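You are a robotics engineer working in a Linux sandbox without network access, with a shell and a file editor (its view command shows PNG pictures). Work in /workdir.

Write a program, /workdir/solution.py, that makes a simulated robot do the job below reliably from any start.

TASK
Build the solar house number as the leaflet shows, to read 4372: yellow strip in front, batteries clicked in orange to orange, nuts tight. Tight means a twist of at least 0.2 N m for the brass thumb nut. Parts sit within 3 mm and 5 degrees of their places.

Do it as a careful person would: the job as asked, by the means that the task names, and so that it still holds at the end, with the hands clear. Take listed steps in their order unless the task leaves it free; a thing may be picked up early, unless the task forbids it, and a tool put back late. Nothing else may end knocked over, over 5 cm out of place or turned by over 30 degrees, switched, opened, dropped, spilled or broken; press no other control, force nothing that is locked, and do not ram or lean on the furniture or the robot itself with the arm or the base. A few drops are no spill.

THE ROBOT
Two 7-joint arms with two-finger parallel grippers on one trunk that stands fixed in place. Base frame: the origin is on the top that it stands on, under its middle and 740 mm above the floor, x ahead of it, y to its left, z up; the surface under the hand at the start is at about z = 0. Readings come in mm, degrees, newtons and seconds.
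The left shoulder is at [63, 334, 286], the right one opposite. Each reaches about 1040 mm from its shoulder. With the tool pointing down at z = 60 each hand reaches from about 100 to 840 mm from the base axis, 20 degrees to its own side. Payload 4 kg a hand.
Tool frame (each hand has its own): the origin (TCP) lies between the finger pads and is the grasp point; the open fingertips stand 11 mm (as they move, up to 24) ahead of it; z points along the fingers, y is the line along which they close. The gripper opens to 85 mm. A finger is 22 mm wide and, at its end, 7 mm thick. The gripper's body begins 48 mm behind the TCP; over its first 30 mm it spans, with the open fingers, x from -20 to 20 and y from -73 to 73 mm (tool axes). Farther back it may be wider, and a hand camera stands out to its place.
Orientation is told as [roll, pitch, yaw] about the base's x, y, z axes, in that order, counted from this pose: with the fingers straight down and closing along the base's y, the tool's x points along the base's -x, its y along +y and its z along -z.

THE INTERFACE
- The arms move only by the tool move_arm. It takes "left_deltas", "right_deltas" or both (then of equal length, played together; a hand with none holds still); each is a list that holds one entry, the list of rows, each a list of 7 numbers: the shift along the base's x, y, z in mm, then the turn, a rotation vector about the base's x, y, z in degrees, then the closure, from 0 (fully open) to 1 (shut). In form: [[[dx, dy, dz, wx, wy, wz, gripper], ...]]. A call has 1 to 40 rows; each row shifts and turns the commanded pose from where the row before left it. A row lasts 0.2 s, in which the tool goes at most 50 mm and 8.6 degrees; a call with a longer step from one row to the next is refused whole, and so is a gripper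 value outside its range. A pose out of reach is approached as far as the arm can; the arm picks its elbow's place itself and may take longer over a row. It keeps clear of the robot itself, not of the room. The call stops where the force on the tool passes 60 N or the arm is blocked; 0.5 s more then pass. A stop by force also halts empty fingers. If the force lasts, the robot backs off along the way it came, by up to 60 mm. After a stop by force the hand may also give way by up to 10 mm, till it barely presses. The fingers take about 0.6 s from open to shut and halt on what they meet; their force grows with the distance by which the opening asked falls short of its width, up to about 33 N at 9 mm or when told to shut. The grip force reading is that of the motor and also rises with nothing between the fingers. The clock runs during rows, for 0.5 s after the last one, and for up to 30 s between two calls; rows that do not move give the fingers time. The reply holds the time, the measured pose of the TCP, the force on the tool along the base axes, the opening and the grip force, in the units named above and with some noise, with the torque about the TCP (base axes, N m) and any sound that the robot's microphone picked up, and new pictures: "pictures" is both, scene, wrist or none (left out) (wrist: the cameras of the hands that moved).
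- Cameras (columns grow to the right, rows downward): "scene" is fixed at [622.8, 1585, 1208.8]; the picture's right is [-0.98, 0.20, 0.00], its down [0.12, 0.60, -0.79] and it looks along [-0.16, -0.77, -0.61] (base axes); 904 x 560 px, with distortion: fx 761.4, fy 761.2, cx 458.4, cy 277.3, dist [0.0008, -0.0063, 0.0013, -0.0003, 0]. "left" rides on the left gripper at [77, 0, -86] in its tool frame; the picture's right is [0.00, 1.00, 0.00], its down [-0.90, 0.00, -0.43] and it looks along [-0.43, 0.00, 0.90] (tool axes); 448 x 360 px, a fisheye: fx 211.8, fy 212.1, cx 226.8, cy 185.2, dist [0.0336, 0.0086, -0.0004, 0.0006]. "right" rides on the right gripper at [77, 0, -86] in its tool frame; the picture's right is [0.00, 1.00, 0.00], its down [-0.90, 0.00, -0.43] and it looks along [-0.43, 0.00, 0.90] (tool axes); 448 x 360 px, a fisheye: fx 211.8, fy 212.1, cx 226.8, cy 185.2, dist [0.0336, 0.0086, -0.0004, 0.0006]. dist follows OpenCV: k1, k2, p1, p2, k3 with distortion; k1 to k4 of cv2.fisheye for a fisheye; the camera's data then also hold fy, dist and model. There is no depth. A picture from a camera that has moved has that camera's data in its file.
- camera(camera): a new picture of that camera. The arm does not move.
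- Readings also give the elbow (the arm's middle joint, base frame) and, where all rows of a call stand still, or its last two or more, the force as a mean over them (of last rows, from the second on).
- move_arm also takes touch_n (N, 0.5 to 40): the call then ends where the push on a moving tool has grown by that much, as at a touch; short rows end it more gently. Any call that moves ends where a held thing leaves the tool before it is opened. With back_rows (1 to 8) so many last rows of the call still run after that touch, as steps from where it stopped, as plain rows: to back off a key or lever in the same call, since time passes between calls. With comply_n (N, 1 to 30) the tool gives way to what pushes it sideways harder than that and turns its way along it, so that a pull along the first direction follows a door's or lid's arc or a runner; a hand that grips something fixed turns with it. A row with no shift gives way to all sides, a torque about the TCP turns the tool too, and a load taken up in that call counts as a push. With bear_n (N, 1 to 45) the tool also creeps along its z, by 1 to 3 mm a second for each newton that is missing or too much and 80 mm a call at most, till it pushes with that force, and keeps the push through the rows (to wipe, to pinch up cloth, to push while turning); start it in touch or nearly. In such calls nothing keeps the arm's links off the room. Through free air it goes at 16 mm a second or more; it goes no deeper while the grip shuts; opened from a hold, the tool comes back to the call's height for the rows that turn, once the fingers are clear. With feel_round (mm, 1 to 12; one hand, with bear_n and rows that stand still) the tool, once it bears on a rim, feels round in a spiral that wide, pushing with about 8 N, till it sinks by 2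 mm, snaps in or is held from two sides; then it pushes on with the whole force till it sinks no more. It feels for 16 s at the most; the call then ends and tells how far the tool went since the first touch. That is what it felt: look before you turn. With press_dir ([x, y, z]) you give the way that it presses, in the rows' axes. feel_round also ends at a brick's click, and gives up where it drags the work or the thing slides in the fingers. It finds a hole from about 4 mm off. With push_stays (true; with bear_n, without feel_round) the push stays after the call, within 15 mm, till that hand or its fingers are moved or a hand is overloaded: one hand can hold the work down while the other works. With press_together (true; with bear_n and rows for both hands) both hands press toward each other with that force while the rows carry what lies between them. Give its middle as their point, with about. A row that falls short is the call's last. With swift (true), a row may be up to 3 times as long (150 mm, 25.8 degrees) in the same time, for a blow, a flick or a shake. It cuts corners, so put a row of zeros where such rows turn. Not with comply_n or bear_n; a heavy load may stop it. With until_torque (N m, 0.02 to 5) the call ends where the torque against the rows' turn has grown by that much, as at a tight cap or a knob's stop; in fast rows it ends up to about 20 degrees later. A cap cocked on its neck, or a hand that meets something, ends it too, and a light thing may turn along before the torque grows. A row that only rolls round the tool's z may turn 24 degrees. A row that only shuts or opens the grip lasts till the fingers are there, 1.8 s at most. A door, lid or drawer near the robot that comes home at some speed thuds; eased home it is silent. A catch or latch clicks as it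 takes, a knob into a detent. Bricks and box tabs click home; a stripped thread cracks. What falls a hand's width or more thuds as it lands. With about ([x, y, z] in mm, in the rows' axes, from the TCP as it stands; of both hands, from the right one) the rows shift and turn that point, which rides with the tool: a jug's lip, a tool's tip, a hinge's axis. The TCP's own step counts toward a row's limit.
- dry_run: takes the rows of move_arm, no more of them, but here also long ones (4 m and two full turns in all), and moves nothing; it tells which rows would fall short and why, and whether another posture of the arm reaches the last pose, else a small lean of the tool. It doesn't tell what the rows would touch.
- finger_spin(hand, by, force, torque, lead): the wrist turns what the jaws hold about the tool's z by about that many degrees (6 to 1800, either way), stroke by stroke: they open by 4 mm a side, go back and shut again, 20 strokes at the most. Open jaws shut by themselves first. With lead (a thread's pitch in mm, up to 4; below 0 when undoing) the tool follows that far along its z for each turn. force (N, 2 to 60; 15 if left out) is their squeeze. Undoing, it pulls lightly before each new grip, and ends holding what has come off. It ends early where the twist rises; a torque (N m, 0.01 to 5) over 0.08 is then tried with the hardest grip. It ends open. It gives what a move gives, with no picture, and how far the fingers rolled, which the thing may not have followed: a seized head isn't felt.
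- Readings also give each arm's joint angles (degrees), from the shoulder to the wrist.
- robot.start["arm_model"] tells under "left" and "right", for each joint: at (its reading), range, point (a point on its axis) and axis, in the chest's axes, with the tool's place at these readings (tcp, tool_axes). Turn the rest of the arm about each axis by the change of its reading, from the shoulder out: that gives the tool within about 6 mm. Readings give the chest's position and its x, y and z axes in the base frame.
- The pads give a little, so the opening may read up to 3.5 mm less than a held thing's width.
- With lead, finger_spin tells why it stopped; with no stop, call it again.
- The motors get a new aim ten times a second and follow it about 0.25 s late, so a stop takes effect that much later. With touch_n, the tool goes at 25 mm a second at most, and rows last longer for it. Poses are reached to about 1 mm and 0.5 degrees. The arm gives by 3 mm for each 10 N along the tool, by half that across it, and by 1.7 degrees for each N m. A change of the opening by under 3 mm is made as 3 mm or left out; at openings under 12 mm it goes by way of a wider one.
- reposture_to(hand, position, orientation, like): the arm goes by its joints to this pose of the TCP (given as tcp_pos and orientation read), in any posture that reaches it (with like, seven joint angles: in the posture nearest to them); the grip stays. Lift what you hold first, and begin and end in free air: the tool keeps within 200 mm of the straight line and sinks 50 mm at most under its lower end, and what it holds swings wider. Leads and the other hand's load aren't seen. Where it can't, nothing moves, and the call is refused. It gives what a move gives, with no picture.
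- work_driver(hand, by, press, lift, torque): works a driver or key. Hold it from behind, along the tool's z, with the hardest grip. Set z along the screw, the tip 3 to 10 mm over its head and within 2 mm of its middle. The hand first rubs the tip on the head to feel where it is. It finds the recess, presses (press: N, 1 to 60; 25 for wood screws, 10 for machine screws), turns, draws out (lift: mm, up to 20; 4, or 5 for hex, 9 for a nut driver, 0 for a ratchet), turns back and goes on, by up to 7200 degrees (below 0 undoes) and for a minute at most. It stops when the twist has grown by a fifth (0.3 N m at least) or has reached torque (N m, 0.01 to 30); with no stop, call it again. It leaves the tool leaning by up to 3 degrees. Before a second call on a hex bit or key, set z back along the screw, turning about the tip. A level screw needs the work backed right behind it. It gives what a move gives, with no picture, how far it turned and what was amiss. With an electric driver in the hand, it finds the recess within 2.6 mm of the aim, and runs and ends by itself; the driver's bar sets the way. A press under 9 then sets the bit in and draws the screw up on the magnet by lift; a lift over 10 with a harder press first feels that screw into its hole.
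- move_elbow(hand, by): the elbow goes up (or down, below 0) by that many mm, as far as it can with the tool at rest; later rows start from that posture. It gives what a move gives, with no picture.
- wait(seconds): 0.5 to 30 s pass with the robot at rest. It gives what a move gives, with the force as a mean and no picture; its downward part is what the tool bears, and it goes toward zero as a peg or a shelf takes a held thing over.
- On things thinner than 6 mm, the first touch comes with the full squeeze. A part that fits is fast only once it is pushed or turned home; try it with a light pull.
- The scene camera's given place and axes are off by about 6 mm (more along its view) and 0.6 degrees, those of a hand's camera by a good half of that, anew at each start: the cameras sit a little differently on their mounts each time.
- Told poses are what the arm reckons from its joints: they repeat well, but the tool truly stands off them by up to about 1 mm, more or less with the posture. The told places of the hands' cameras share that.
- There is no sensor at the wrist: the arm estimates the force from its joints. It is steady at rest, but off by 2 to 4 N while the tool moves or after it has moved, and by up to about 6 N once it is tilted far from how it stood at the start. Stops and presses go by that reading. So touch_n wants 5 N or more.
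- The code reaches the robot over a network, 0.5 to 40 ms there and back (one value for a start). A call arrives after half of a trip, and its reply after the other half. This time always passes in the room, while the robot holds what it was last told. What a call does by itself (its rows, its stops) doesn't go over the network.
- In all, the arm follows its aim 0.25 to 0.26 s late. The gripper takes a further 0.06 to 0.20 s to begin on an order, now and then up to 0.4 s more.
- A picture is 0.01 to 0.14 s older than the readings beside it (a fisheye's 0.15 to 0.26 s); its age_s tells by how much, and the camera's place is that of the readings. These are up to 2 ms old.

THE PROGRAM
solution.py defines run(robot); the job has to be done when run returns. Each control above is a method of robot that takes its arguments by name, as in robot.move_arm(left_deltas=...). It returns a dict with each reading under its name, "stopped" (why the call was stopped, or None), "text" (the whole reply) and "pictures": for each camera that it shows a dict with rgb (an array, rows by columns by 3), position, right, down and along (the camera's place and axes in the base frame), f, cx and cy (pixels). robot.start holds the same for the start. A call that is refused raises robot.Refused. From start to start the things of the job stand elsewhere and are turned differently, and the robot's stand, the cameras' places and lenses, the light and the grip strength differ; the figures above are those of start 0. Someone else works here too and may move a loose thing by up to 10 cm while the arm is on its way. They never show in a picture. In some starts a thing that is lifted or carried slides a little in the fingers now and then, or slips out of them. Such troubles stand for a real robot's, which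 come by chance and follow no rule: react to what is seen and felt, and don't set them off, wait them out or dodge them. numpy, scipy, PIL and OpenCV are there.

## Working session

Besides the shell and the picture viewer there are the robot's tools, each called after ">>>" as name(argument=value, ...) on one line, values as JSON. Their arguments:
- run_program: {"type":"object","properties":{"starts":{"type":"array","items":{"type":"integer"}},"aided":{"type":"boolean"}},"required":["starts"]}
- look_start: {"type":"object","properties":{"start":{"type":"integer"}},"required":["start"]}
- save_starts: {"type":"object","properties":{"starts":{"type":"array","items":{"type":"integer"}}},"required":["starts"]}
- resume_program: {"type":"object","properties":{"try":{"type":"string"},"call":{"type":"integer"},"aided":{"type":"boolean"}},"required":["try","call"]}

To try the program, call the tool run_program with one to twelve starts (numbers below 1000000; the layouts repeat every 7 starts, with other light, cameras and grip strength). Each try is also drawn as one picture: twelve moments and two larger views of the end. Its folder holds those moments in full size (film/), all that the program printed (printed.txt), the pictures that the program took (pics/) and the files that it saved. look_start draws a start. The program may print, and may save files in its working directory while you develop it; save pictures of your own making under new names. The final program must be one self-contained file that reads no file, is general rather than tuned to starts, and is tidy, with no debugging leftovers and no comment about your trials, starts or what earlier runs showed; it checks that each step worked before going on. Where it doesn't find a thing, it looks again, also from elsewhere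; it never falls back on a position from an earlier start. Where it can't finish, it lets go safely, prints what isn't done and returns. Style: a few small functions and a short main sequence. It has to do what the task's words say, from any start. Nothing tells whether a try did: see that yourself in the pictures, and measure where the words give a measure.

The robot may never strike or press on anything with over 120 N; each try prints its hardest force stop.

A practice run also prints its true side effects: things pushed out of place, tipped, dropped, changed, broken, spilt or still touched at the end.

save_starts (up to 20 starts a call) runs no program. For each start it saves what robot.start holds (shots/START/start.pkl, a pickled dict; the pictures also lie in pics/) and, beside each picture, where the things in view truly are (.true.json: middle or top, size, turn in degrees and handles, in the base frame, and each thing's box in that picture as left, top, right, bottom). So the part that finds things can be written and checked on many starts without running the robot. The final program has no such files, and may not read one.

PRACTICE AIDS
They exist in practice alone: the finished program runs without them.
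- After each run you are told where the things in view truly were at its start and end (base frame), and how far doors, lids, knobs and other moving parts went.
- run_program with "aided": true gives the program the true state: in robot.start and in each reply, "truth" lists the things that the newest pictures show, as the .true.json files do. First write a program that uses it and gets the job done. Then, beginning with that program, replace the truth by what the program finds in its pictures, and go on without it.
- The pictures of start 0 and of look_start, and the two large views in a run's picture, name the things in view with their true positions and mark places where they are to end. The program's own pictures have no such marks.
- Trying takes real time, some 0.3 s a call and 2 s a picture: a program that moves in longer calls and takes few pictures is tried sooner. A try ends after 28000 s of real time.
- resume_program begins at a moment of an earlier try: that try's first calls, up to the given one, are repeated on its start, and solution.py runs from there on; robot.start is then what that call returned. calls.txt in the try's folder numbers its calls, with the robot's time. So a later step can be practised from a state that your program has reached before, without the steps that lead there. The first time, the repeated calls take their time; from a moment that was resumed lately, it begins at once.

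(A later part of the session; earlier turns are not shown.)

```bash
cd /workdir; cat src/c_arm.py src/d_vision.py
```

```text
# ---------------------------------------------------------------- arms

TOOL_DOWN = np.diag([-1.0, 1.0, -1.0, 1.0])
UPPER_ARM, FOREARM, WRIST_TO_TCP = 420.8, 314.4, 309.5
PAD = 10  # half the width of a finger pad
LIMIT_MARGIN = np.array([6, 6, 6, 2.5, 6, 5, 8])
ELBOW, HAND, FINGERS = 6, 12, 20  # where these begin in the list of an arm's balls


def fingertip(width):
    """How far the fingertips stand ahead of the TCP at this opening."""
    return np.sqrt(57.15 ** 2 - (width / 2 - 4.9) ** 2) - 32.6


def hand_balls(width):
    """Balls (x, y, z, radius) in the tool frame that fill the gripper, its camera and the wrist."""
    tip = fingertip(width)
    balls = [(0, 0, -100, 44), (0, 0, -145, 44), (0, 0, -195, 45), (0, 0, -250, 52),
             (76, 0, -98, 24), (50, 0, -115, 20), (58, 28, -158, 24), (58, -28, -158, 24)]
    for side in (-1, 1):
        balls += [(x, side * (width / 2 + 4), tip - up, 4.5) for x in (-7, 7) for up in (4.5, 16, 28)]
        balls += [(0, side * (width / 2 + 13), tip - 50, 19), (0, side * (width / 4 + 32), -64, 20)]
    return np.array(balls, float)


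def zyz_angles(rotations, flip):
    sign = -1 if flip else 1
    r = rotations
    return np.stack([np.arctan2(sign * r[:, 1, 2], sign * r[:, 0, 2]), sign * np.arccos(np.clip(r[:, 2, 2], -1, 1)),
                     np.arctan2(sign * r[:, 2, 1], -sign * r[:, 2, 0])], 1)


def waypoints(targets):
    """Poses at short steps along straight moves through the targets."""
    for start, end in zip(targets, targets[1:]):
        step = step_between(start, end)
        count = int(max(np.linalg.norm(step[:3]) / 15, np.linalg.norm(step[3:]) / 6)) + 1
        yield from [advance(start, step * (index + 1) / count) for index in range(count)]


class Chain:
    """The kinematics of one arm; postures are rows of seven joint angles."""

    def __init__(self, model, chest):
        self.limits = np.transpose(model["range"]) + [LIMIT_MARGIN, -LIMIT_MARGIN]
        self.limits[0, 3] = 18
        self.lay_out(np.add(model["point"], chest), unit(np.array(model["axis"])),
                     pose(np.add(model["tcp"], chest), np.transpose(model["tool_axes"])))
        self.lay_out(*[part[0] for part in self.frames(-np.array([model["at"]]))])
        self.signs = np.round(self.axes.sum(1))
        self.shoulder = np.array([*self.points[0, :2], self.points[1, 2]])

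    def lay_out(self, points, axes, tool):
        self.points, self.axes, self.tool, self.twists = points, axes, tool, np.zeros((7, 1, 4, 4))
        self.twists[:, 0, :3] = np.stack([np.cross(axes, column) for column in (X, Y, Z, -points)], 2)

    def frames(self, postures):
        """Joint points, joint axes and tool pose of each posture."""
        angles = np.radians(postures).T[..., None, None]
        turns = np.eye(4) + np.sin(angles) * self.twists + (1 - np.cos(angles)) * (self.twists @ self.twists)
        links = np.stack(list(itertools.accumulate(turns, np.matmul)), 1)
        points, axes = [(links[..., :3, :3] @ vectors[..., None])[..., 0] for vectors in (self.points, self.axes)]
        return points + links[..., :3, 3], axes, links[:, -1] @ self.tool

    def allows(self, postures):
        return ((postures > self.limits[0]) & (postures < self.limits[1])).all(-1)

    def spans(self, target):
        return 245 < np.linalg.norm(place(target, (0, 0, -WRIST_TO_TCP)) - self.shoulder) < UPPER_ARM + FOREARM - 8

    def converge(self, postures, target):
        """The postures near the given ones that reach the target, and which of them do."""
        for _ in range(3):
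            points, axes, tools = self.frames(postures)
            spin = np.cross(tools[:, :3, :3], target[:3, :3], axis=-2).sum(2) / 2
            error = np.c_[target[:3, 3] - tools[:, :3, 3], 300 * spin]
            columns = np.concatenate([np.cross(axes, tools[:, None, :3, 3] - points), 300 * axes], 2)
            weights = np.linalg.solve(columns.transpose(0, 2, 1) @ columns + 4 * np.eye(6), error[..., None])
            postures = postures + np.degrees(columns @ weights)[..., 0]
        return postures, (np.linalg.norm(error, axis=1) < 1) & self.allows(postures)

    def postures(self, target):
        """Postures that reach the target with the elbow at various places, and how far it is swung aside in each."""
        reach = place(target, (0, 0, -WRIST_TO_TCP)) - self.shoulder
        length, line = np.linalg.norm(reach), unit(reach)
        along = (UPPER_ARM ** 2 - FOREARM ** 2 + length ** 2) / (2 * length)
        up = unit(Z - line * line[2])
        swivel = np.radians([0, -8, 8, -18, 18, -30, 30, -45, 45, -60, 60])[:, None]
        outward = np.cos(swivel) * up + np.sin(swivel) * np.cross(line, up)
        elbow = line * along + np.sqrt(UPPER_ARM ** 2 - along ** 2) * outward
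        upper, lower, hinge = unit(elbow), unit(reach - elbow), unit(np.cross(elbow, reach))
        upper_frame = np.stack([np.cross(hinge, upper), hinge, upper], 2)
        wrist_frame = np.stack([np.cross(hinge, lower), hinge, lower], 1) @ target[:3, :3] @ self.tool[:3, :3].T
        bend = np.arccos((upper * lower).sum(1))
        seeds = np.degrees(np.concatenate([np.c_[zyz_angles(upper_frame, a), bend, zyz_angles(wrist_frame, b)]
                                           for a in (0, 1) for b in (0, 1)])) * self.signs
        postures, reached = self.converge(seeds, target)
        reached &= (np.abs(postures[:, 2]) < 110) & (np.abs(postures[:, 4]) < 120)
        return postures[reached], np.degrees(np.abs(np.tile(swivel[:, 0], 4)))[reached]

    def awkwardness(self, postures):
        """A cost for twisted links and for joints near their limits."""
        cramp = np.clip(20 - np.minimum(postures - self.limits[0], self.limits[1] - postures), 0, None)
        return 0.3 * np.abs(postures[..., [2, 4]]).sum(-1) + cramp @ [1, 1, 1, 0.5, 1, 1, 2]

    def follow(self, postures, targets):
        """The postures passed from each given one on straight tool moves through the targets, and which get through."""
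        passed, through = [postures], np.ones(len(postures), bool)
        for target in waypoints(targets):
            postures, reached = self.converge(postures, target)
            through &= reached & (np.abs(postures - passed[-1]).max(1) < 25)
            passed.append(postures)
        return np.stack(passed, 1), through

    def balls(self, postures, tool_balls):
        """Centres and radii of the balls that fill the arm from the shoulder to what it holds."""
        points, axes, tools = self.frames(postures)
        shoulder, elbow, wrist = np.broadcast_to(self.shoulder, points[:, 0].shape), points[:, 3], points[:, 5]
        links = [shoulder + share * (elbow - shoulder) for share in (0, .17, .33, .5, .67, .83, 1)]
        links += [elbow + share * (wrist - elbow) for share in (.2, .4, .6, .8, 1)]
        hand = tool_balls[:, :3] @ tools[:, :3, :3].transpose(0, 2, 1) + tools[:, None, :3, 3]
        radii = [62, 62, 56, 50, 54, 60, 66, 58, 50, 42, 48, 54]
        return np.concatenate([np.stack(links, 1), hand], 1), np.r_[radii, tool_balls[:, 3]]


# ---------------------------------------------------------------- measuring in pictures

SIDE_SHADE = np.array([0.78, 0.72, 0.63])
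TINTS = {  # ranges of green against purple, red against blue, and log brightness
    WOOD: ((0.01, 0.065), (0.11, 0.28), (-0.55, 9)), BLACK: ((-0.3, 0.1), (-1, 0.3), (-9, -0.75)),
    GREY: ((-0.05, 0.05), (-0.08, 0.07), (-0.75, -0.1)), WHITE: ((-0.05, 0.05), (-0.08, 0.1), (0.05, 9)),
    BLUE: ((-1, 0.03), (-1, 0.01), (-9, 9)), GREEN: ((0.2, 2), (-1, 0.2), (-9, 9)),
    ORANGE: ((-1, -0.01), (0.15, 1), (-9, 9)), YELLOW: ((0.06, 0.3), (0.11, 1), (-9, 9)),
    BRASS: ((0.07, 0.4), (0.11, 1), (-9, 9))}


def likeness(image, colour):
    """From 0 to 1, how much each pixel looks like a thing of this colour."""
    red, green, blue = np.moveaxis(image + 8, -1, 0)
    total = red + green + blue
    features = np.stack([(2 * green - red - blue) / total, (red - blue) / total, np.log(total / 500)], -1)
    low, high = np.transpose(TINTS[colour])
    return np.float32(np.clip(0.5 + np.minimum(features - low, high - features) / [0.03, 0.05, 0.25], 0, 1).prod(-1))


def finger_solids(width):
    """The pads, whose outlines are used, and the links and body that only hide things."""
    tip, inner = fingertip(width) - 1.2, width / 2 - 0.45
    solids = [box((-22, 22), (-48, 48), (-140, -48), None)]
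    for side in (-1, 1):
        links = (([(inner + 5, tip - 4), (inner + 14, tip - 4), (inner + 19, tip - 38), (inner + 5, tip - 38)], 9),
                 ([(inner - 2, tip - 34), (inner + 34, tip - 38), (76, -90), (0, -80)], 22))
        solids += [prism(*[[(x, side * y, z) for y, z in ring] for x in (-half, half)], None) for ring, half in links]
        solids.append(box((-9.55, 9.55), (side * inner, side * (inner + 7.9)), (tip - 37.5, tip), BLACK))
    return solids


class View:
    """A hand camera's picture, balanced so that the table has the colour WOOD."""

    def __init__(self, picture, arm):
        self.arm, self.tool, self.fingers = arm, arm.pose, Shape(finger_solids(arm.width))
        self.focal, self.centre = np.array([picture["f"], picture["fy"]]), np.array([picture["cx"], picture["cy"]])
        self.angles = np.linspace(0, np.pi, 3000)
        self.radii = self.angles * np.polyval([*picture["dist"][::-1], 1], np.minimum(self.angles, 1.5) ** 2)
        image = np.float32(picture["rgb"])
        red, green, blue = image[:240:3, ::3].reshape(-1, 3).T + 1
        wooden = (red > 70) & (np.abs(green / red - 0.84) < 0.13) & (np.abs(blue / red - 0.58) < 0.2)
        table = np.median([red[wooden], green[wooden], blue[wooden]], axis=1) if wooden.sum() > 300 else WOOD
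        self.image = image * np.float32(np.divide(WOOD, table))
        self.likeness = functools.cache(functools.partial(likeness, self.image))
        self.clear = np.ones(image.shape[:2], np.float32)
        self.hide([arm, arm.load] if arm.load else [arm])

    @property
    def camera(self):
        return self.tool @ self.arm.camera.local

    def pixels(self, points):
        local = place(inverse(self.camera), points)
        angle = np.arctan2(np.linalg.norm(local[..., :2], axis=-1), local[..., 2])
        return self.centre + self.focal * unit(local[..., :2]) * np.interp(angle, self.angles, self.radii)[..., None]

    def rays(self, pixels):
        flat = (pixels - self.centre) / self.focal
        angle = np.interp(np.linalg.norm(flat, axis=-1, keepdims=True), self.radii, self.angles)
        return np.concatenate([unit(flat) * np.sin(angle), np.cos(angle)], -1) @ self.camera[:3, :3].T

    def shows(self, pixels):
        size = np.array(self.image.shape[1::-1])
        inside = ((pixels > 3) & (pixels < size - 4)).all(-1)
        return inside & (np.linalg.norm(pixels - self.centre, axis=-1) < size[0] / 2)

    def colours(self, pixels, image=None):
        grid = np.float32(pixels)
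        return cv2.remap(self.image if image is None else image, grid[..., 0], grid[..., 1], cv2.INTER_LINEAR)

    def body(self, part):
        """Shape and pose of a part; an arm stands for its fingers as they were in this picture."""
        if part is self.arm:
            return self.fingers, self.tool
        return part.kind.shape, self.tool @ part.local if part.carrier is self.arm else part.pose

    def hide(self, parts):
        """Leave what these parts cover out of searches."""
        rows, columns = self.clear.shape
        pixels = np.stack(np.mgrid[1.5:columns:4, 1.5:rows:4], -1).reshape(-1, 2)
        clear = self.shows(pixels) & (self.render(pixels, parts)[1][:, 0] < 0)
        self.clear *= cv2.resize(np.float32(clear).reshape(columns // 4, -1).T, (columns, rows)) > 0.9

    def render(self, pixels, parts):
        """The colour expected at each pixel, and the part and face that give it."""
        rays, origin = self.rays(pixels), self.camera[:3, 3]
        depth, colour = np.full(len(rays), np.inf), np.tile(np.float64(WOOD), (len(rays), 1))
        hits = np.full((len(rays), 2), -1)
        for index, (shape, where) in enumerate(map(self.body, parts)):
            reach, face = shape.cast(place(inverse(where), origin), rays @ where[:3, :3])
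            nearer = reach < depth
            light = np.clip(shape.normals[face[nearer]] @ where[2, :3], 0, 1)[:, None]
            colour[nearer] = shape.colours[face[nearer]] * (SIDE_SHADE + light * (1 - SIDE_SHADE))
            depth[nearer], hits[nearer, 0], hits[nearer, 1] = reach[nearer], index, face[nearer]
        return colour, hits


def edge_samples(view, part, others):
    """Points on the part's edges that should show clearly, with their pixels, normals and colour steps."""
    shape, where = view.body(part)
    edges = shape.front_edges(place(inverse(where), view.camera[:3, 3]))
    ends = shape.corners[edges[:, :2]]
    lengths = np.linalg.norm(np.diff(view.pixels(place(where, ends)), axis=1)[:, 0], axis=1)
    counts = np.clip(2.2 * np.sqrt(lengths) - 2, 1, 40).astype(int)
    shares = np.concatenate([np.zeros(0)] + [(np.arange(count) + 0.5) / count for count in counts])[:, None]
    edges, ends = np.repeat(edges, counts, 0), np.repeat(ends, counts, 0)
    points = ends[:, 0] + shares * (ends[:, 1] - ends[:, 0])
    pixels = view.pixels(place(where, points))
    normals = unit(view.pixels(place(where, points + 0.01 * unit(ends[:, 1] - ends[:, 0]))) - pixels)[:, ::-1] * [1, -1]
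    probes = pixels[:, None] + np.array([-0.1, 0.1, -1.4, 1.4, -3, 3])[:, None] * normals[:, None]
    parts = [part] + [other for other in [view.arm, *others] if other is not part]
    colours, hits = view.render(probes.reshape(-1, 2), parts)
    colours, hits = colours.reshape(-1, 6, 3), hits.reshape(-1, 6, 2)[:, :2]
    step = colours[:, 0] - colours[:, 1]
    contrast, clutter = np.linalg.norm(step, axis=1), np.linalg.norm(colours[:, 2:4] - colours[:, :2], axis=2).max(1)
    own = ((hits[..., :1] == 0) & (hits[..., 1:] == edges[:, None, 2:])).any((1, 2))
    keep = own & view.shows(pixels) & (contrast > 40) & (clutter < contrast / 2) & ~np.isnan(colours).any((1, 2))
    return points[keep], pixels[keep], normals[keep], step[keep]


def match_edges(view, part, others, reach):
    """Where the part's edges are found within reach pixels: points, pixels, normals and weights (0: not found)."""
    points, pixels, normals, steps = edge_samples(view, part, others)
    if not len(points):
        return points, pixels, normals, np.zeros(0)
    offsets = np.arange(-reach - 1, reach + 1.01, 0.25)
    lines = pixels[:, None] + offsets[:, None] * normals[:, None]
    profiles = sum(view.colours(lines + aside * normals[:, None, ::-1] * [1, -1]) for aside in (-1, 0, 1)) / 3
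    hues = unit(steps - 0.8 * steps.mean(1, keepdims=True))
    slopes = np.einsum("nsc,nc->ns", profiles[:, :-6] - profiles[:, 6:], hues)
    before, peak, after, offsets = slopes[:, :-2], slopes[:, 1:-1], slopes[:, 2:], offsets[4:-4]
    merit = np.where((peak >= before) & (peak > after), peak * np.exp(-0.5 * (offsets / (reach + 1)) ** 2), 0)
    best = np.arange(len(points)), merit.argmax(1)
    before, peak, after = before[best], peak[best], after[best]
    found = (merit[best] > 0) & (peak > np.maximum(8, 0.12 * (steps * hues).sum(1)))
    offset = offsets[best[1]] + found * 0.125 * (after - before) / np.maximum(2 * peak - before - after, 1e-6)
    return points, pixels + offset[:, None] * normals, normals, found * np.minimum(peak / 40, 1)


def edge_errors(matches):
    """The distances in pixels between the modelled edges and the found ones, and their weights."""
    errors = [((view.pixels(place(view.body(part)[1], points)) - pixels) * normals).sum(1)
              for view, part, (points, pixels, normals, _) in matches]
    return np.concatenate(errors), np.concatenate([match[2][3] for match in matches])


def fit(pairs, freedom, others, reaches=(6, 3, 2)):
    """Adjust poses until the edges of each (view, part) pair lie on those in the picture.

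    freedom gives for each part or camera how far it may be off (mm and degrees, in its carrier's axes).
    Returns how well each part then agrees.
    """
    starts, spread = [item.local for item in freedom], np.concatenate(list(freedom.values()), dtype=float)
    free, state = np.flatnonzero(spread), np.zeros(len(spread))

    def errors_at(values):
        for item, start, step in zip(freedom, starts, (values * spread).reshape(-1, 6)):
            item.local = advance(start, step)
        return edge_errors(matches)

    for reach in reaches:
        matches = [(view, part, match_edges(view, part, others, reach)) for view, part in pairs]
        errors, weights = errors_at(state)
        slopes = np.transpose([errors_at(state + 1e-3 * axis)[0] - errors for axis in np.eye(len(state))[free]]) / 1e-3
        change = np.zeros(len(free))
        for scale in (reach, reach / 2, reach / 4, reach / 4):
            trust = weights / (1 + ((errors + slopes @ change) / scale) ** 2) / (0.2 * reach + 0.2) ** 2
            change = -np.linalg.solve(slopes.T * trust @ slopes + np.eye(len(free)), slopes.T * trust @ errors + state[free])
        state[free] += change
        errors_at(state)
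    return {part: agreement([match for match in matches if match[1] is part], 0.65 * reach) for _, part in pairs}


def agreement(matches, tolerance):
    """The share of a part's edges that lie on the picture's, in the direction where it is least; nan if hidden."""
    errors, weights = edge_errors(matches)
    if len(errors) < 8:
        return np.nan
    moved = [[(view, part, (points + 0.1 * axis, *rest)) for view, part, (points, *rest) in matches] for axis in (X, Y, Z)]
    sway = unit(np.transpose([edge_errors(shifted)[0] - errors for shifted in moved]))[:, :2] ** 2
    return min(((weights > 0) & (np.abs(errors) < tolerance)) @ sway / (sway.sum(0) + sway.max(0) + 1e-9))


# ---------------------------------------------------------------- finding things

def seen(views, points, colour):
    """For a grid of points, from 1 (this colour) to -1 (wood), with near views counting most; 0 where none shows it."""
    total = weight = 0
    for view in views:
        pixels = view.pixels(points)
        share = view.colours(pixels, view.clear) * (300 / np.linalg.norm(points - view.camera[:3, 3], axis=-1)) ** 4
        total = total + share * view.colours(pixels, view.likeness(colour) - view.likeness(WOOD))
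        weight = weight + share
    return np.float32(total / (weight + 0.005))


def table_grid(centre, radius, step):
    offsets = np.arange(-radius, radius + step, step)
    return np.stack(np.meshgrid(centre[0] + offsets, centre[1] + offsets, [0], indexing="ij"), -1)[:, :, 0]


def marks(kind, rest, margin):
    """Points on a resting part that have a colour (weight above 0) and points around it that lack it (below 0)."""
    corners = place(rest, kind.shape.corners)
    inner, outer = [], []
    for low, high in zip(corners.min(0)[:2], corners.max(0)):
        count = round(0.75 * np.sqrt(high - low))
        middles = low + (np.arange(count) + 0.5) / count * (high - low)
        inner.append(np.r_[middles[0], middles, middles[-1]])
        outer.append(np.r_[low - margin, middles, high + margin])
    inner, outer = [np.stack(np.meshgrid(*axes, [500]), -1).reshape(-1, 3) for axes in (inner, outer)]
    depth, face = kind.shape.cast(place(inverse(rest), inner), -rest[2, :3])
    colours = [tuple(colour) for colour in kind.shape.colours[face]]
    usable = np.isfinite(depth) & [colour in TINTS for colour in colours]
    inside, around = usable & (inner == outer).all(1), usable & (inner != outer).any(1)
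    weights = inside / inside.sum() - around / around.sum()
    return [(*outer[i, :2], round((500 - depth[i]) / 3) * 3, colours[i], weights[i]) for i in np.flatnonzero(usable)]


def likely_poses(kind, rest, views, centre, radius, least):
    """Poses within the radius at which the views show the part's colours, the likeliest first."""
    size = np.ptp(place(rest, kind.shape.corners), axis=0)[:2]
    step = round(np.clip(size.min() / 8, 3, 10))
    border = int(np.linalg.norm(size) / 2 / step) + 4
    points, template = table_grid(centre, radius + border * step, step), marks(kind, rest, 1.3 * step + 2)
    layers = {(z, colour): seen(views, points + z * Z, colour) for z, colour in {m[2:4] for m in template}}
    count = len(points) - 2 * border
    best, best_yaw = np.zeros((2, count, count), np.float32)
    for yaw in np.arange(0, 360, np.degrees(2 * step / size.max())):
        score = np.zeros_like(best)
        cells = np.rint(place(turn(z=yaw), [mark[:3] for mark in template]) / step).astype(int) + border
        for (row, column, _), (_, _, z, colour, weight) in zip(cells, template):
            score += np.float32(weight) * layers[z, colour][row:row + count, column:column + count]
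        best_yaw[score > best], best = yaw, np.maximum(best, score)
    for _ in range(kind.count + 3):
        row, column = np.unravel_index(best.argmax(), best.shape)
        if best[row, column] > least:
            yield shift(*points[row + border, column + border]) @ turn(z=best_yaw[row, column]) @ rest
        cv2.circle(best, (int(column), int(row)), int(size.max() / 2 / step) + 1, 0, -1)


def resemblance(kind, where, views):
    """How well the coloured pieces of a part in this pose show their colours."""
    return np.sum([seen(views, place(where, [[middle]]), colour) for middle, colour in kind.shape.pieces if colour in TINTS])


def back_edge(views, frame):
    """The pose of the table's edge behind the frame: x along it, y away from the table."""
    points = table_grid(frame[:3, 3], 900, 10)
    wooden, depths, options = -seen(views, points, WHITE), np.arange(250, 900, 5), []
    for yaw in range(-45, 46):
        strips = np.histogram(place(inverse(frame @ turn(z=yaw)), points)[..., 1], depths, weights=wooden)[0]
        beyond = strips[::-1].cumsum()[::-1]
        options.append((beyond.min(), yaw, depths[beyond.argmin()]))
    _, yaw, depth = min(options)
    return frame @ turn(z=yaw) @ shift(y=depth)


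def digit_fits(tile, views, parts):
    """How well each digit matches the ink on the tile's front face."""
    xs, zs = np.meshgrid(np.arange(-22, 23, 2), np.arange(14, 77, 2))
    points = place(tile.pose, np.stack([xs, np.full(xs.shape, -4), zs], -1))
    ink, weight = np.zeros((2, *xs.shape))
    for view in views:
        sight = place(inverse(tile.pose), view.camera[:3, 3]) - [0, 0, 45]
        pixels = view.pixels(points)
        shown = view.shows(pixels) & (view.render(pixels.reshape(-1, 2), [tile, view.arm, *parts])[1][:, 0] == 0).reshape(xs.shape)
        if -unit(sight)[1] > 0.25 and shown.mean() > 0.5:
            share, red = shown * (sight[1] / (sight @ sight)) ** 4, view.colours(pixels)[..., 0]
            ink, weight = ink - share * red / red[shown].mean(), weight + share
    fits = dict.fromkeys(DIGITS, 0)
    for digit, stroke in DIGITS.items() if (weight > 0).mean() > 0.7 else ():
        drawn = cv2.polylines(np.zeros((90, 60), np.float32), [np.add(stroke, (30, 0))], False, 1, 8)
        fits[digit] = np.corrcoef(cv2.blur(drawn, (7, 7))[zs, xs + 30][weight > 0], ink[weight > 0] / weight[weight > 0])[0, 1]
    return fits


def read_digit(tile, views, parts):
    """Turn the tile's pose so that its digit is in front, and note the digit if it is plain to read."""
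    for _ in range(2):
        fits = digit_fits(tile, views, parts)
        second, first = sorted(fits, key=fits.get)[-2:]
        if fits[first] > max(0.65, fits[second] + 0.08):
            tile.digit = first
            return
        tile.local = tile.local @ turn(z=180)
```

```bash
cd /workdir; cat src/e_robot.py src/f_look.py
```

```text
# ---------------------------------------------------------------- moving

OPEN, MARGIN, SWITCH_COST = 85, 12, 30
CARRY_HEIGHT, ABOVE_PARTS, ABOVE_LEAFLET = 170, 130, 270


class Setback(Exception):
    """Something went wrong that another attempt may put right."""


class Missing(Exception):
    """The job cannot go on."""


class Arm:
    """One arm with its latest readings, its camera and what it holds."""

    def __init__(self, robot, hand):
        self.robot, self.hand, self.closure, self.load = robot, hand, 0.0, None
        self.chain = Chain(robot.start["arm_model"][hand], robot.start["chest position"])
        self.read(robot.start)
        picture = robot.start["pictures"][hand]
        axes = Rotation.from_matrix(np.transpose([picture["right"], picture["down"], picture["along"]])).as_matrix()
        self.camera = Part(None, inverse(self.pose) @ pose(picture["position"], axes), self)
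        self.parked = self.joints

    def read(self, reply):
        def reading(name):
            return np.array(reply[f"{self.hand}_{name}"])

        rotation = Rotation.from_euler("xyz", reading("orientation"), degrees=True).as_matrix()
        self.reply, self.pose = reply, pose(reading("tcp_pos"), rotation) @ TOOL_DOWN
        self.joints, self.width, self.force = reading("joint angles"), reading("grip_width"), reading("ft_force")
        if self.load and self.width < 4:
            raise Setback(f"the {self.load.kind.name} slipped out of the fingers")

    def play(self, steps, **options):
        rows = [[*map(float, step), self.closure] for step in steps]
        self.read(self.robot.move_arm(**{f"{self.hand}_deltas": [rows]}, **options))

    def move(self, target, pace=35, **options):
        """Go straight to the target; tells whether the call ended early."""
        step = step_between(self.pose, target)
        count = min(int(max(np.linalg.norm(step[:3]) / pace, np.linalg.norm(step[3:]) / 6)) + 1, 40)
        self.play([step / count] * count, **options)
        return bool(self.reply["stopped"])

    def reach(self, target):
        """Go straight to the target through free air."""
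        if self.move(target) or gap(self.pose, target)[0] > 5:
            raise Setback("the arm was held up")

    def settle(self, target):
        """Go to the target and correct what the arm falls short sideways."""
        for _ in range(3):
            self.reach(target)
            if np.linalg.norm((target - self.pose)[:2, 3]) < 0.35:
                return

    def touch_down(self, target, force, pace=10):
        """Go down toward the target till the hand presses with this force; returns how far above it that is."""
        for _ in range(3):
            before = self.pose[2, 3]
            if not self.move(shift(z=-6 - 0.5 * force) @ target, pace, touch_n=force):
                raise Setback("nothing was there to touch")
            if min(before - self.pose[2, 3], self.pose[2, 3] - target[2, 3]) < 1.5:
                break
        return self.pose[2, 3] - target[2, 3]

    def aim_jaws(self, width):
        """Set the opening for the next move."""
        self.closure = float(np.clip(1 - width / OPEN, 0, 1))

    def grip(self, width):
        self.aim_jaws(width)
        self.play(np.zeros((1, 6)))

    def swing(self, goal):
        """Go to a posture by the joints."""
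        for posture in np.linspace(self.joints, goal, int(np.abs(goal - self.joints).max() / 60) + 2)[1:]:
            tool = self.chain.frames([posture])[2][0] @ TOOL_DOWN
            orientation = Rotation.from_matrix(tool[:3, :3]).as_euler("xyz", degrees=True)
            try:
                self.read(self.robot.reposture_to(hand=self.hand, position=tool[:3, 3].tolist(),
                                                  orientation=orientation.tolist(), like=posture.tolist()))
            except self.robot.Refused as refusal:
                raise Setback(f"the arm could not swing ({refusal})")
            if self.reply["stopped"]:
                raise Setback("the arm was held up")

    def look(self):
        self.play(np.zeros((1, 6)), pictures="wrist")
        return View(self.reply["pictures"][self.hand], self)

    def balls(self):
        """Balls in the tool frame that fill the hand and what it holds."""
        return np.concatenate([hand_balls(self.width), *([load_balls(self.load)] if self.load else [])])


def load_balls(part):
    low, high = part.kind.shape.bounds
    counts = np.ceil((high - low) / 26).astype(int)
    cell = (high - low) / counts
    centres = place(part.local, low + (np.indices(counts).reshape(3, -1).T + 0.5) * cell)
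    return np.c_[centres, np.full(len(centres), np.linalg.norm(cell) / 2)]


def ball_gaps(centres, radii, other_centres, other_radii):
    """How far each ball is from the nearest of the other balls."""
    distances = np.linalg.norm(centres[..., None, :] - other_centres[..., None, :, :], axis=-1)
    return (distances - other_radii).min(-1) - radii


class Bench:
    """The two arms and what is known of the things around them. One arm works while the other is parked."""

    def __init__(self, robot):
        self.arms = [Arm(robot, hand) for hand in HANDS]
        self.parts, self.floor, self.active = [Part(STAND, shift())], ABOVE_LEAFLET, self.arms[0]
        self.frame, self.last_seen, self.bare, self.random = None, {}, [], np.random.default_rng(0)

    def other(self, arm):
        return self.arms[arm is self.arms[0]]

    def room(self, arm, postures, balls, floor, taken=None, beside=None):
        """The least free distance around the arm in each posture.

        The fingers may touch the part to be taken; the other arm is parked or in the posture beside.
        """
        other = self.other(arm)
        centres, radii = arm.chain.balls(postures, balls)
        neighbour = other.chain.balls([other.parked if beside is None else beside], hand_balls(OPEN))
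        gaps = [ball_gaps(centres, radii, *neighbour) - 10, centres[:, ELBOW:, 2] - radii[ELBOW:] - floor,
                ball_gaps(centres[:, HAND:], radii[HAND:], centres[:, :ELBOW], radii[:ELBOW]) - 5]
        for part in self.parts:
            if part is not arm.load:
                some = slice(ELBOW // 2, FINGERS if part is taken else None)
                gaps.append(part.kind.shape.distance(place(inverse(part.pose), centres[:, some])) - radii[some])
        return np.concatenate(gaps, 1).min(1)

    def approach(self, arm, targets, balls, width=OPEN, taken=None):
        """Cost and posture at the first target from which straight moves lead safely through the rest; inf if none."""
        if all(map(arm.chain.spans, targets)):
            postures, swivel = arm.chain.postures(targets[0])
            clear = self.room(arm, postures, balls, self.floor) > MARGIN / 2
            ways, through = arm.chain.follow(postures[clear], targets if clear.any() else [])
            costs = swivel[clear] + arm.chain.awkwardness(ways).max(1) + 0.1 * np.abs(ways[:, 0] - arm.joints).max(1)
            for index in [index for index in costs.argsort() if through[index]][:6]:
                if self.room(arm, ways[index], hand_balls(width), 0, taken).min() > 0.5:
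                    return costs[index], ways[index, 0]
        return np.inf, None

    def route(self, arm, goal):
        """The quickest free way to the goal through a random web of postures."""
        def room(postures):
            return self.room(arm, postures, arm.balls(), self.floor, beside=self.other(arm).joints)

        def passable(start, end):
            postures = np.linspace(start, end, int(np.abs(end - start).max() / 2.5) + 2)
            away = np.abs(postures[:, None] - nodes[:2]).max(2)
            return (room(postures) > np.minimum((room(nodes[:2]) - 4 + 1.5 * away).min(1), 2.5 * MARGIN)).all()

        nodes = arm.joints + self.random.choice([0, 0.25, 0.5, 0.75, 1], (500, 1)) * (goal - arm.joints)
        nodes += self.random.normal(size=(500, 7)) * [30, 25, 15, 25, 15, 20, 20] * self.random.uniform(0.1, 1.5, (500, 1))
        nodes = np.r_[[arm.joints, goal], nodes[arm.chain.allows(nodes) & (room(nodes) > 2.5 * MARGIN)][:120]]
        lengths, checked = np.linalg.norm((nodes[:, None] - nodes) * [1, 1, 1, 1, 1, 1, 0.5], axis=2) + 15, set()
        for _ in range(400):
            path, before = [1], dijkstra(lengths, indices=0, return_predecessors=True)[1]
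            while path[0] > 0:
                path.insert(0, before[path[0]])
            if path[0] < 0:
                break
            for a, b in set(zip(path, path[1:])) - checked:
                checked.add((a, b))
                lengths[a, b] = lengths[b, a] = lengths[a, b] * passable(nodes[a], nodes[b])
            if lengths[path[:-1], path[1:]].all():
                return nodes[path[1:]]
        raise Setback("no free way for the arm")

    def travel(self, arm, goal):
        if np.ptp(arm.chain.balls([arm.joints, goal], arm.balls())[0], axis=0).max() > 10:
            for posture in self.route(arm, goal):
                arm.swing(posture)

    def bring(self, arm, goal):
        """Park the other arm and take this one to the posture."""
        self.active, other = arm, self.other(arm)
        self.travel(other, other.parked)
        self.travel(arm, goal)

    def look_at(self, point, towards, distance=340):
        """A view of the point from about this direction, or None if no hand gets there."""
        arms = [self.active] if self.active.load else self.arms
        for lean in (0, 18):
            options = []
            for arm, spin, roll in itertools.product(arms, range(0, 360, 90) if lean else [0], range(0, 360, 45)):
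                camera = shift(*point) @ facing(towards) @ turn(z=spin) @ turn(x=lean) @ turn(z=roll) @ shift(z=-distance)
                cost, posture = self.approach(arm, [camera @ shift(*-arm.camera.local[:3, 3])], arm.balls())
                options.append((cost + SWITCH_COST * (arm is not self.active), arm, posture))
            cost, arm, posture = min(options, key=lambda option: option[0])
            if cost < np.inf:
                self.bring(arm, posture)
                return arm.look()
        return None


def facing(direction, across=(0.1, 1, 0)):
    """The turn of a tool that comes from this direction and closes about along across."""
    along = -unit(np.asarray(direction, float))
    ahead = unit(np.cross(across, along))
    return pose(rotation=np.c_[ahead, np.cross(along, ahead), along])


# ---------------------------------------------------------------- keeping track of things

def parts_of(bench, kind):
    return [part for part in bench.parts if part.kind is kind]


def loose(bench, kind):
    return [part for part in parts_of(bench, kind) if part.carrier is None]


def forget(bench, part):
    bench.parts.remove(part)
    bench.last_seen[part.kind] = part.pose[:3, 3]


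def on_table(kind, spread):
    """The freedom of a part that rests somewhere within this many mm."""
    return spread, spread, 0, 0, 0, 0 if kind is NUT else spread * 150 / np.ptp(kind.shape.bounds[:, 0])


def identify(kind, rests, views, centre, radius, others, rough=False):
    """The parts of this kind whose colours and edges the views show within the radius."""
    found = []
    for rest in rests:
        for guess in likely_poses(kind, rest, views, centre, radius, 0.5 if rough else 1.25):
            part = Part(kind, guess)
            for _ in range(2):
                share = fit([(view, part) for view in views], {part: on_table(kind, 8)}, others + found,
                            (12, 8, 5) if rough else (6, 4, 2))[part]
                turned = shift(*part.pose[:3, 3]) @ turn(z=180) @ pose(rotation=part.pose[:3, :3])
                if rough and kind is LEAFLET or resemblance(kind, turned, views) < resemblance(kind, part.pose, views) + 0.1:
                    break
                part.local = turned
            apart = min(0.7 * np.ptp(kind.shape.bounds[:, 0]), 45)
            if share > 0.5 and all(gap(part.pose, other.pose)[0] > apart for other in others + found if other.kind is kind):
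                found.append(part)
    return found


def spot(bench, kind, views, centre, radius, rough=False):
    """Bring up to date which loose parts of this kind lie within the radius."""
    for part in loose(bench, kind):
        if np.abs(part.pose[:2, 3] - centre[:2]).max() < radius:
            if fit([(view, part) for view in views], {part: on_table(kind, 3)}, bench.parts)[part] < 0.5:
                forget(bench, part)
    for view in views:
        view.hide(bench.parts)
    found = identify(kind, kind.rests, views, centre, radius, bench.parts, rough)[:kind.count - len(parts_of(bench, kind))]
    bench.parts += found
    for part in loose(bench, kind):
        bench.last_seen[kind] = part.pose[:3, 3]
        if kind is TILE and not part.digit:
            read_digit(part, views, bench.parts)
    return loose(bench, kind)


def calibrate(bench, views):
    """Measure how the cameras sit on the hands, from the finger pads and the long parts."""
    parts = [part for kind in (FRAME, RAIL, HOOD) for part in loose(bench, kind)]
    freedom = {part: on_table(part.kind, 5) for part in parts} | {arm.camera: (4, 4, 6, 0.6, 0.6, 0.6) for arm in bench.arms}
    fit([(view, part) for view in views for part in parts + [view.arm]], freedom, bench.parts, (8, 5, 3, 2))


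def look_round(bench, arm):
    """Views in four directions from above where the hand stands."""
    start = arm.joints
    for angle in np.arange(0, 360, 90) * -np.sign(start[6]):
        bench.travel(arm, start + np.r_[np.zeros(6), angle])
        yield arm.look()


def choose_parking(arm, wall):
    """Pick the folded posture farthest round to the arm's own side that keeps off the wall."""
    for angle in np.arange(-40, 111, 10) * np.sign(arm.chain.shoulder[1]):
        tool = shift(*arm.chain.shoulder[:2], 430) @ turn(z=angle + 180) @ shift(x=-200) @ TOOL_DOWN
        postures, swivel = arm.chain.postures(tool)
        costs = swivel + arm.chain.awkwardness(postures)
        centres, radii = arm.chain.balls(postures[[costs.argmin()]], hand_balls(OPEN))
        if (wall.kind.shape.distance(place(inverse(wall.pose), centres)) - radii).min() < 4 * MARGIN:
            return
        arm.parked = postures[costs.argmin()]


def survey(bench):
    """Find the frame, the things to keep clear of and as much of the kit as shows."""
    for arm in bench.arms:
        arm.reach(shift(z=max(0, 360 - arm.pose[2, 3])) @ arm.pose)
    views = [view for arm in bench.arms for view in look_round(bench, arm)]
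    for y in (0, 150, -150, None):
        for arm in bench.arms:
            arm.parked = arm.joints
        if spot(bench, FRAME, views, (300, 0), 650, rough=True):
            bench.frame = loose(bench, FRAME)[0]
            calibrate(bench, views)
            if spot(bench, LEAFLET, views, place(bench.frame.pose, (0, 250, 0)), 250, rough=True):
                break
        if y is None:
            raise Setback("the frame and the leaflet were not found")
        if bench.look_at((300, y, 0), Z, 460):
            views += look_round(bench, bench.active)
    for kind in (HOOD, RAIL, TILE, BATTERY, NUT):
        spot(bench, kind, views, bench.frame.pose[:3, 3], 700)
        if kind is RAIL:
            calibrate(bench, views)
    wall = Part(WALL, back_edge(views, bench.frame.pose) @ shift(y=-15))
    bench.parts.append(wall)
    bench.floor = ABOVE_PARTS
    for arm in bench.arms:
        choose_parking(arm, wall)


def vantages(bench, kind):
    """Points to look at and directions to look from, beginning where such a part was last seen."""
    front = -bench.frame.pose[:3, 1]
    start = np.r_[bench.last_seen.get(kind, bench.frame.pose[:3, 3])[:2], 0]
    points = place(bench.frame.pose, [(x, y, 0) for x in range(-500, 501, 250) for y in (-330, -110, 110)])
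    points = points[np.linalg.norm(points - start, axis=1).argsort()]
    slants = (0.7, 0.4, -0.7) if kind is TILE else (0, 0.4, -0.4)
    yield from [(start, Z + slant * front) for slant in slants]
    yield from [(point, Z + slants[0] * front) for point in points]


def find(bench, kind, digit):
    """The loose parts of this kind and digit; looks from one place after another while none is known."""
    for point, towards in vantages(bench, kind):
        wanted = [part for part in loose(bench, kind) if part.digit == digit]
        if wanted:
            return wanted
        view = bench.look_at(point, towards)
        if view:
            spot(bench, kind, [view], point, 260)
    raise Missing(f"no loose {kind.name} was found")


def track_loose(bench, arm, part, spread):
    """Measure a loose part anew; if it is gone, all parts of its kind are looked for again."""
    if not fit([(arm.look(), part)], {part: on_table(part.kind, spread)}, bench.parts, (5, 3, 2))[part] > 0.5:
        for other in [other for other in loose(bench, part.kind) if other is not part] + [part]:
            forget(bench, other)
        raise Setback(f"the {part.kind.name} is no longer where it was")


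def stack(bench):
    """The frame and the long parts that are on it."""
    return [bench.frame] + [part for part in bench.parts if part.carrier is bench.frame and part.kind in (RAIL, HOOD)]


def track_frame(bench, view, spread):
    """Measure the frame anew, and search for it if it has been moved."""
    parts, before = stack(bench), [part.local for part in stack(bench)]
    freedom = {part: (0.4, 0.4, 0.2, 0, 0, 0.15) for part in parts} | {bench.frame: on_table(FRAME, spread)}
    if not fit([(view, part) for part in parts], freedom, bench.parts, (5, 3, 2))[parts[-1]] < 0.45:
        return
    for part, local in zip(parts, before):
        part.local = local
    top = parts[-1]
    for point, towards in itertools.islice(vantages(bench, FRAME), 6):
        view = bench.look_at(point, towards, 420)
        if view:
            others = [part for part in bench.parts if part.carrier is None and part is not bench.frame]
            view.hide(others)
            for found in identify(top.kind, [shift(z=top.pose[2, 3])], [view], point, 200, others):
                options = [found.pose @ turn(z=angle) @ inverse(top.pose) @ bench.frame.pose for angle in (0, 180)]
                bench.frame.local = min(options, key=lambda option: gap(option, bench.frame.pose)[1])
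                bench.last_seen[FRAME] = bench.frame.pose[:3, 3]
                raise Setback("the frame has been moved")
    raise Missing("the frame was not found again")


def track_load(bench, view):
    """Measure how the held part sits in the fingers, and search for its pose if it has sunk or pivoted."""
    load = view.arm.load
    start, large = load.local, load.kind not in (BATTERY, NUT)

    def attempt(guess, freedom, reaches):
        load.local = guess
        shares = fit([(view, load)], {load: np.add(freedom, [0, 0, 0, 0.4 * large, 0, 0.4 * large])}, bench.parts, reaches)
        return np.nan_to_num(shares[load]), load.local

    share, best = attempt(start, (0.3, 0.3, 0.2, 0, 0.3, 0), (3, 2))
    if share < 0.6 + 0.15 * large:
        guesses = [shift(*-fall * view.tool[2, :3]) @ shift(z=20) @ turn(y=tilt) @ shift(z=-20) @ start
                   for fall in (0, 5, 10, 15) for tilt in (0, -8, 8, -16, 16, -26, 26)]
        slid = max([attempt(guess, (0.4 + large, 0.3, 2, 0, 4, 0), (9, 5, 3, 2)) for guess in guesses], key=lambda found: found[0])
        share, best = slid if slid[0] > max(share + 0.2, 0.55) else (share, best)
    load.local = best if share > 0.35 else start
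    if share <= 0.35:
        raise Setback(f"the {load.kind.name} sits badly in the fingers")
```

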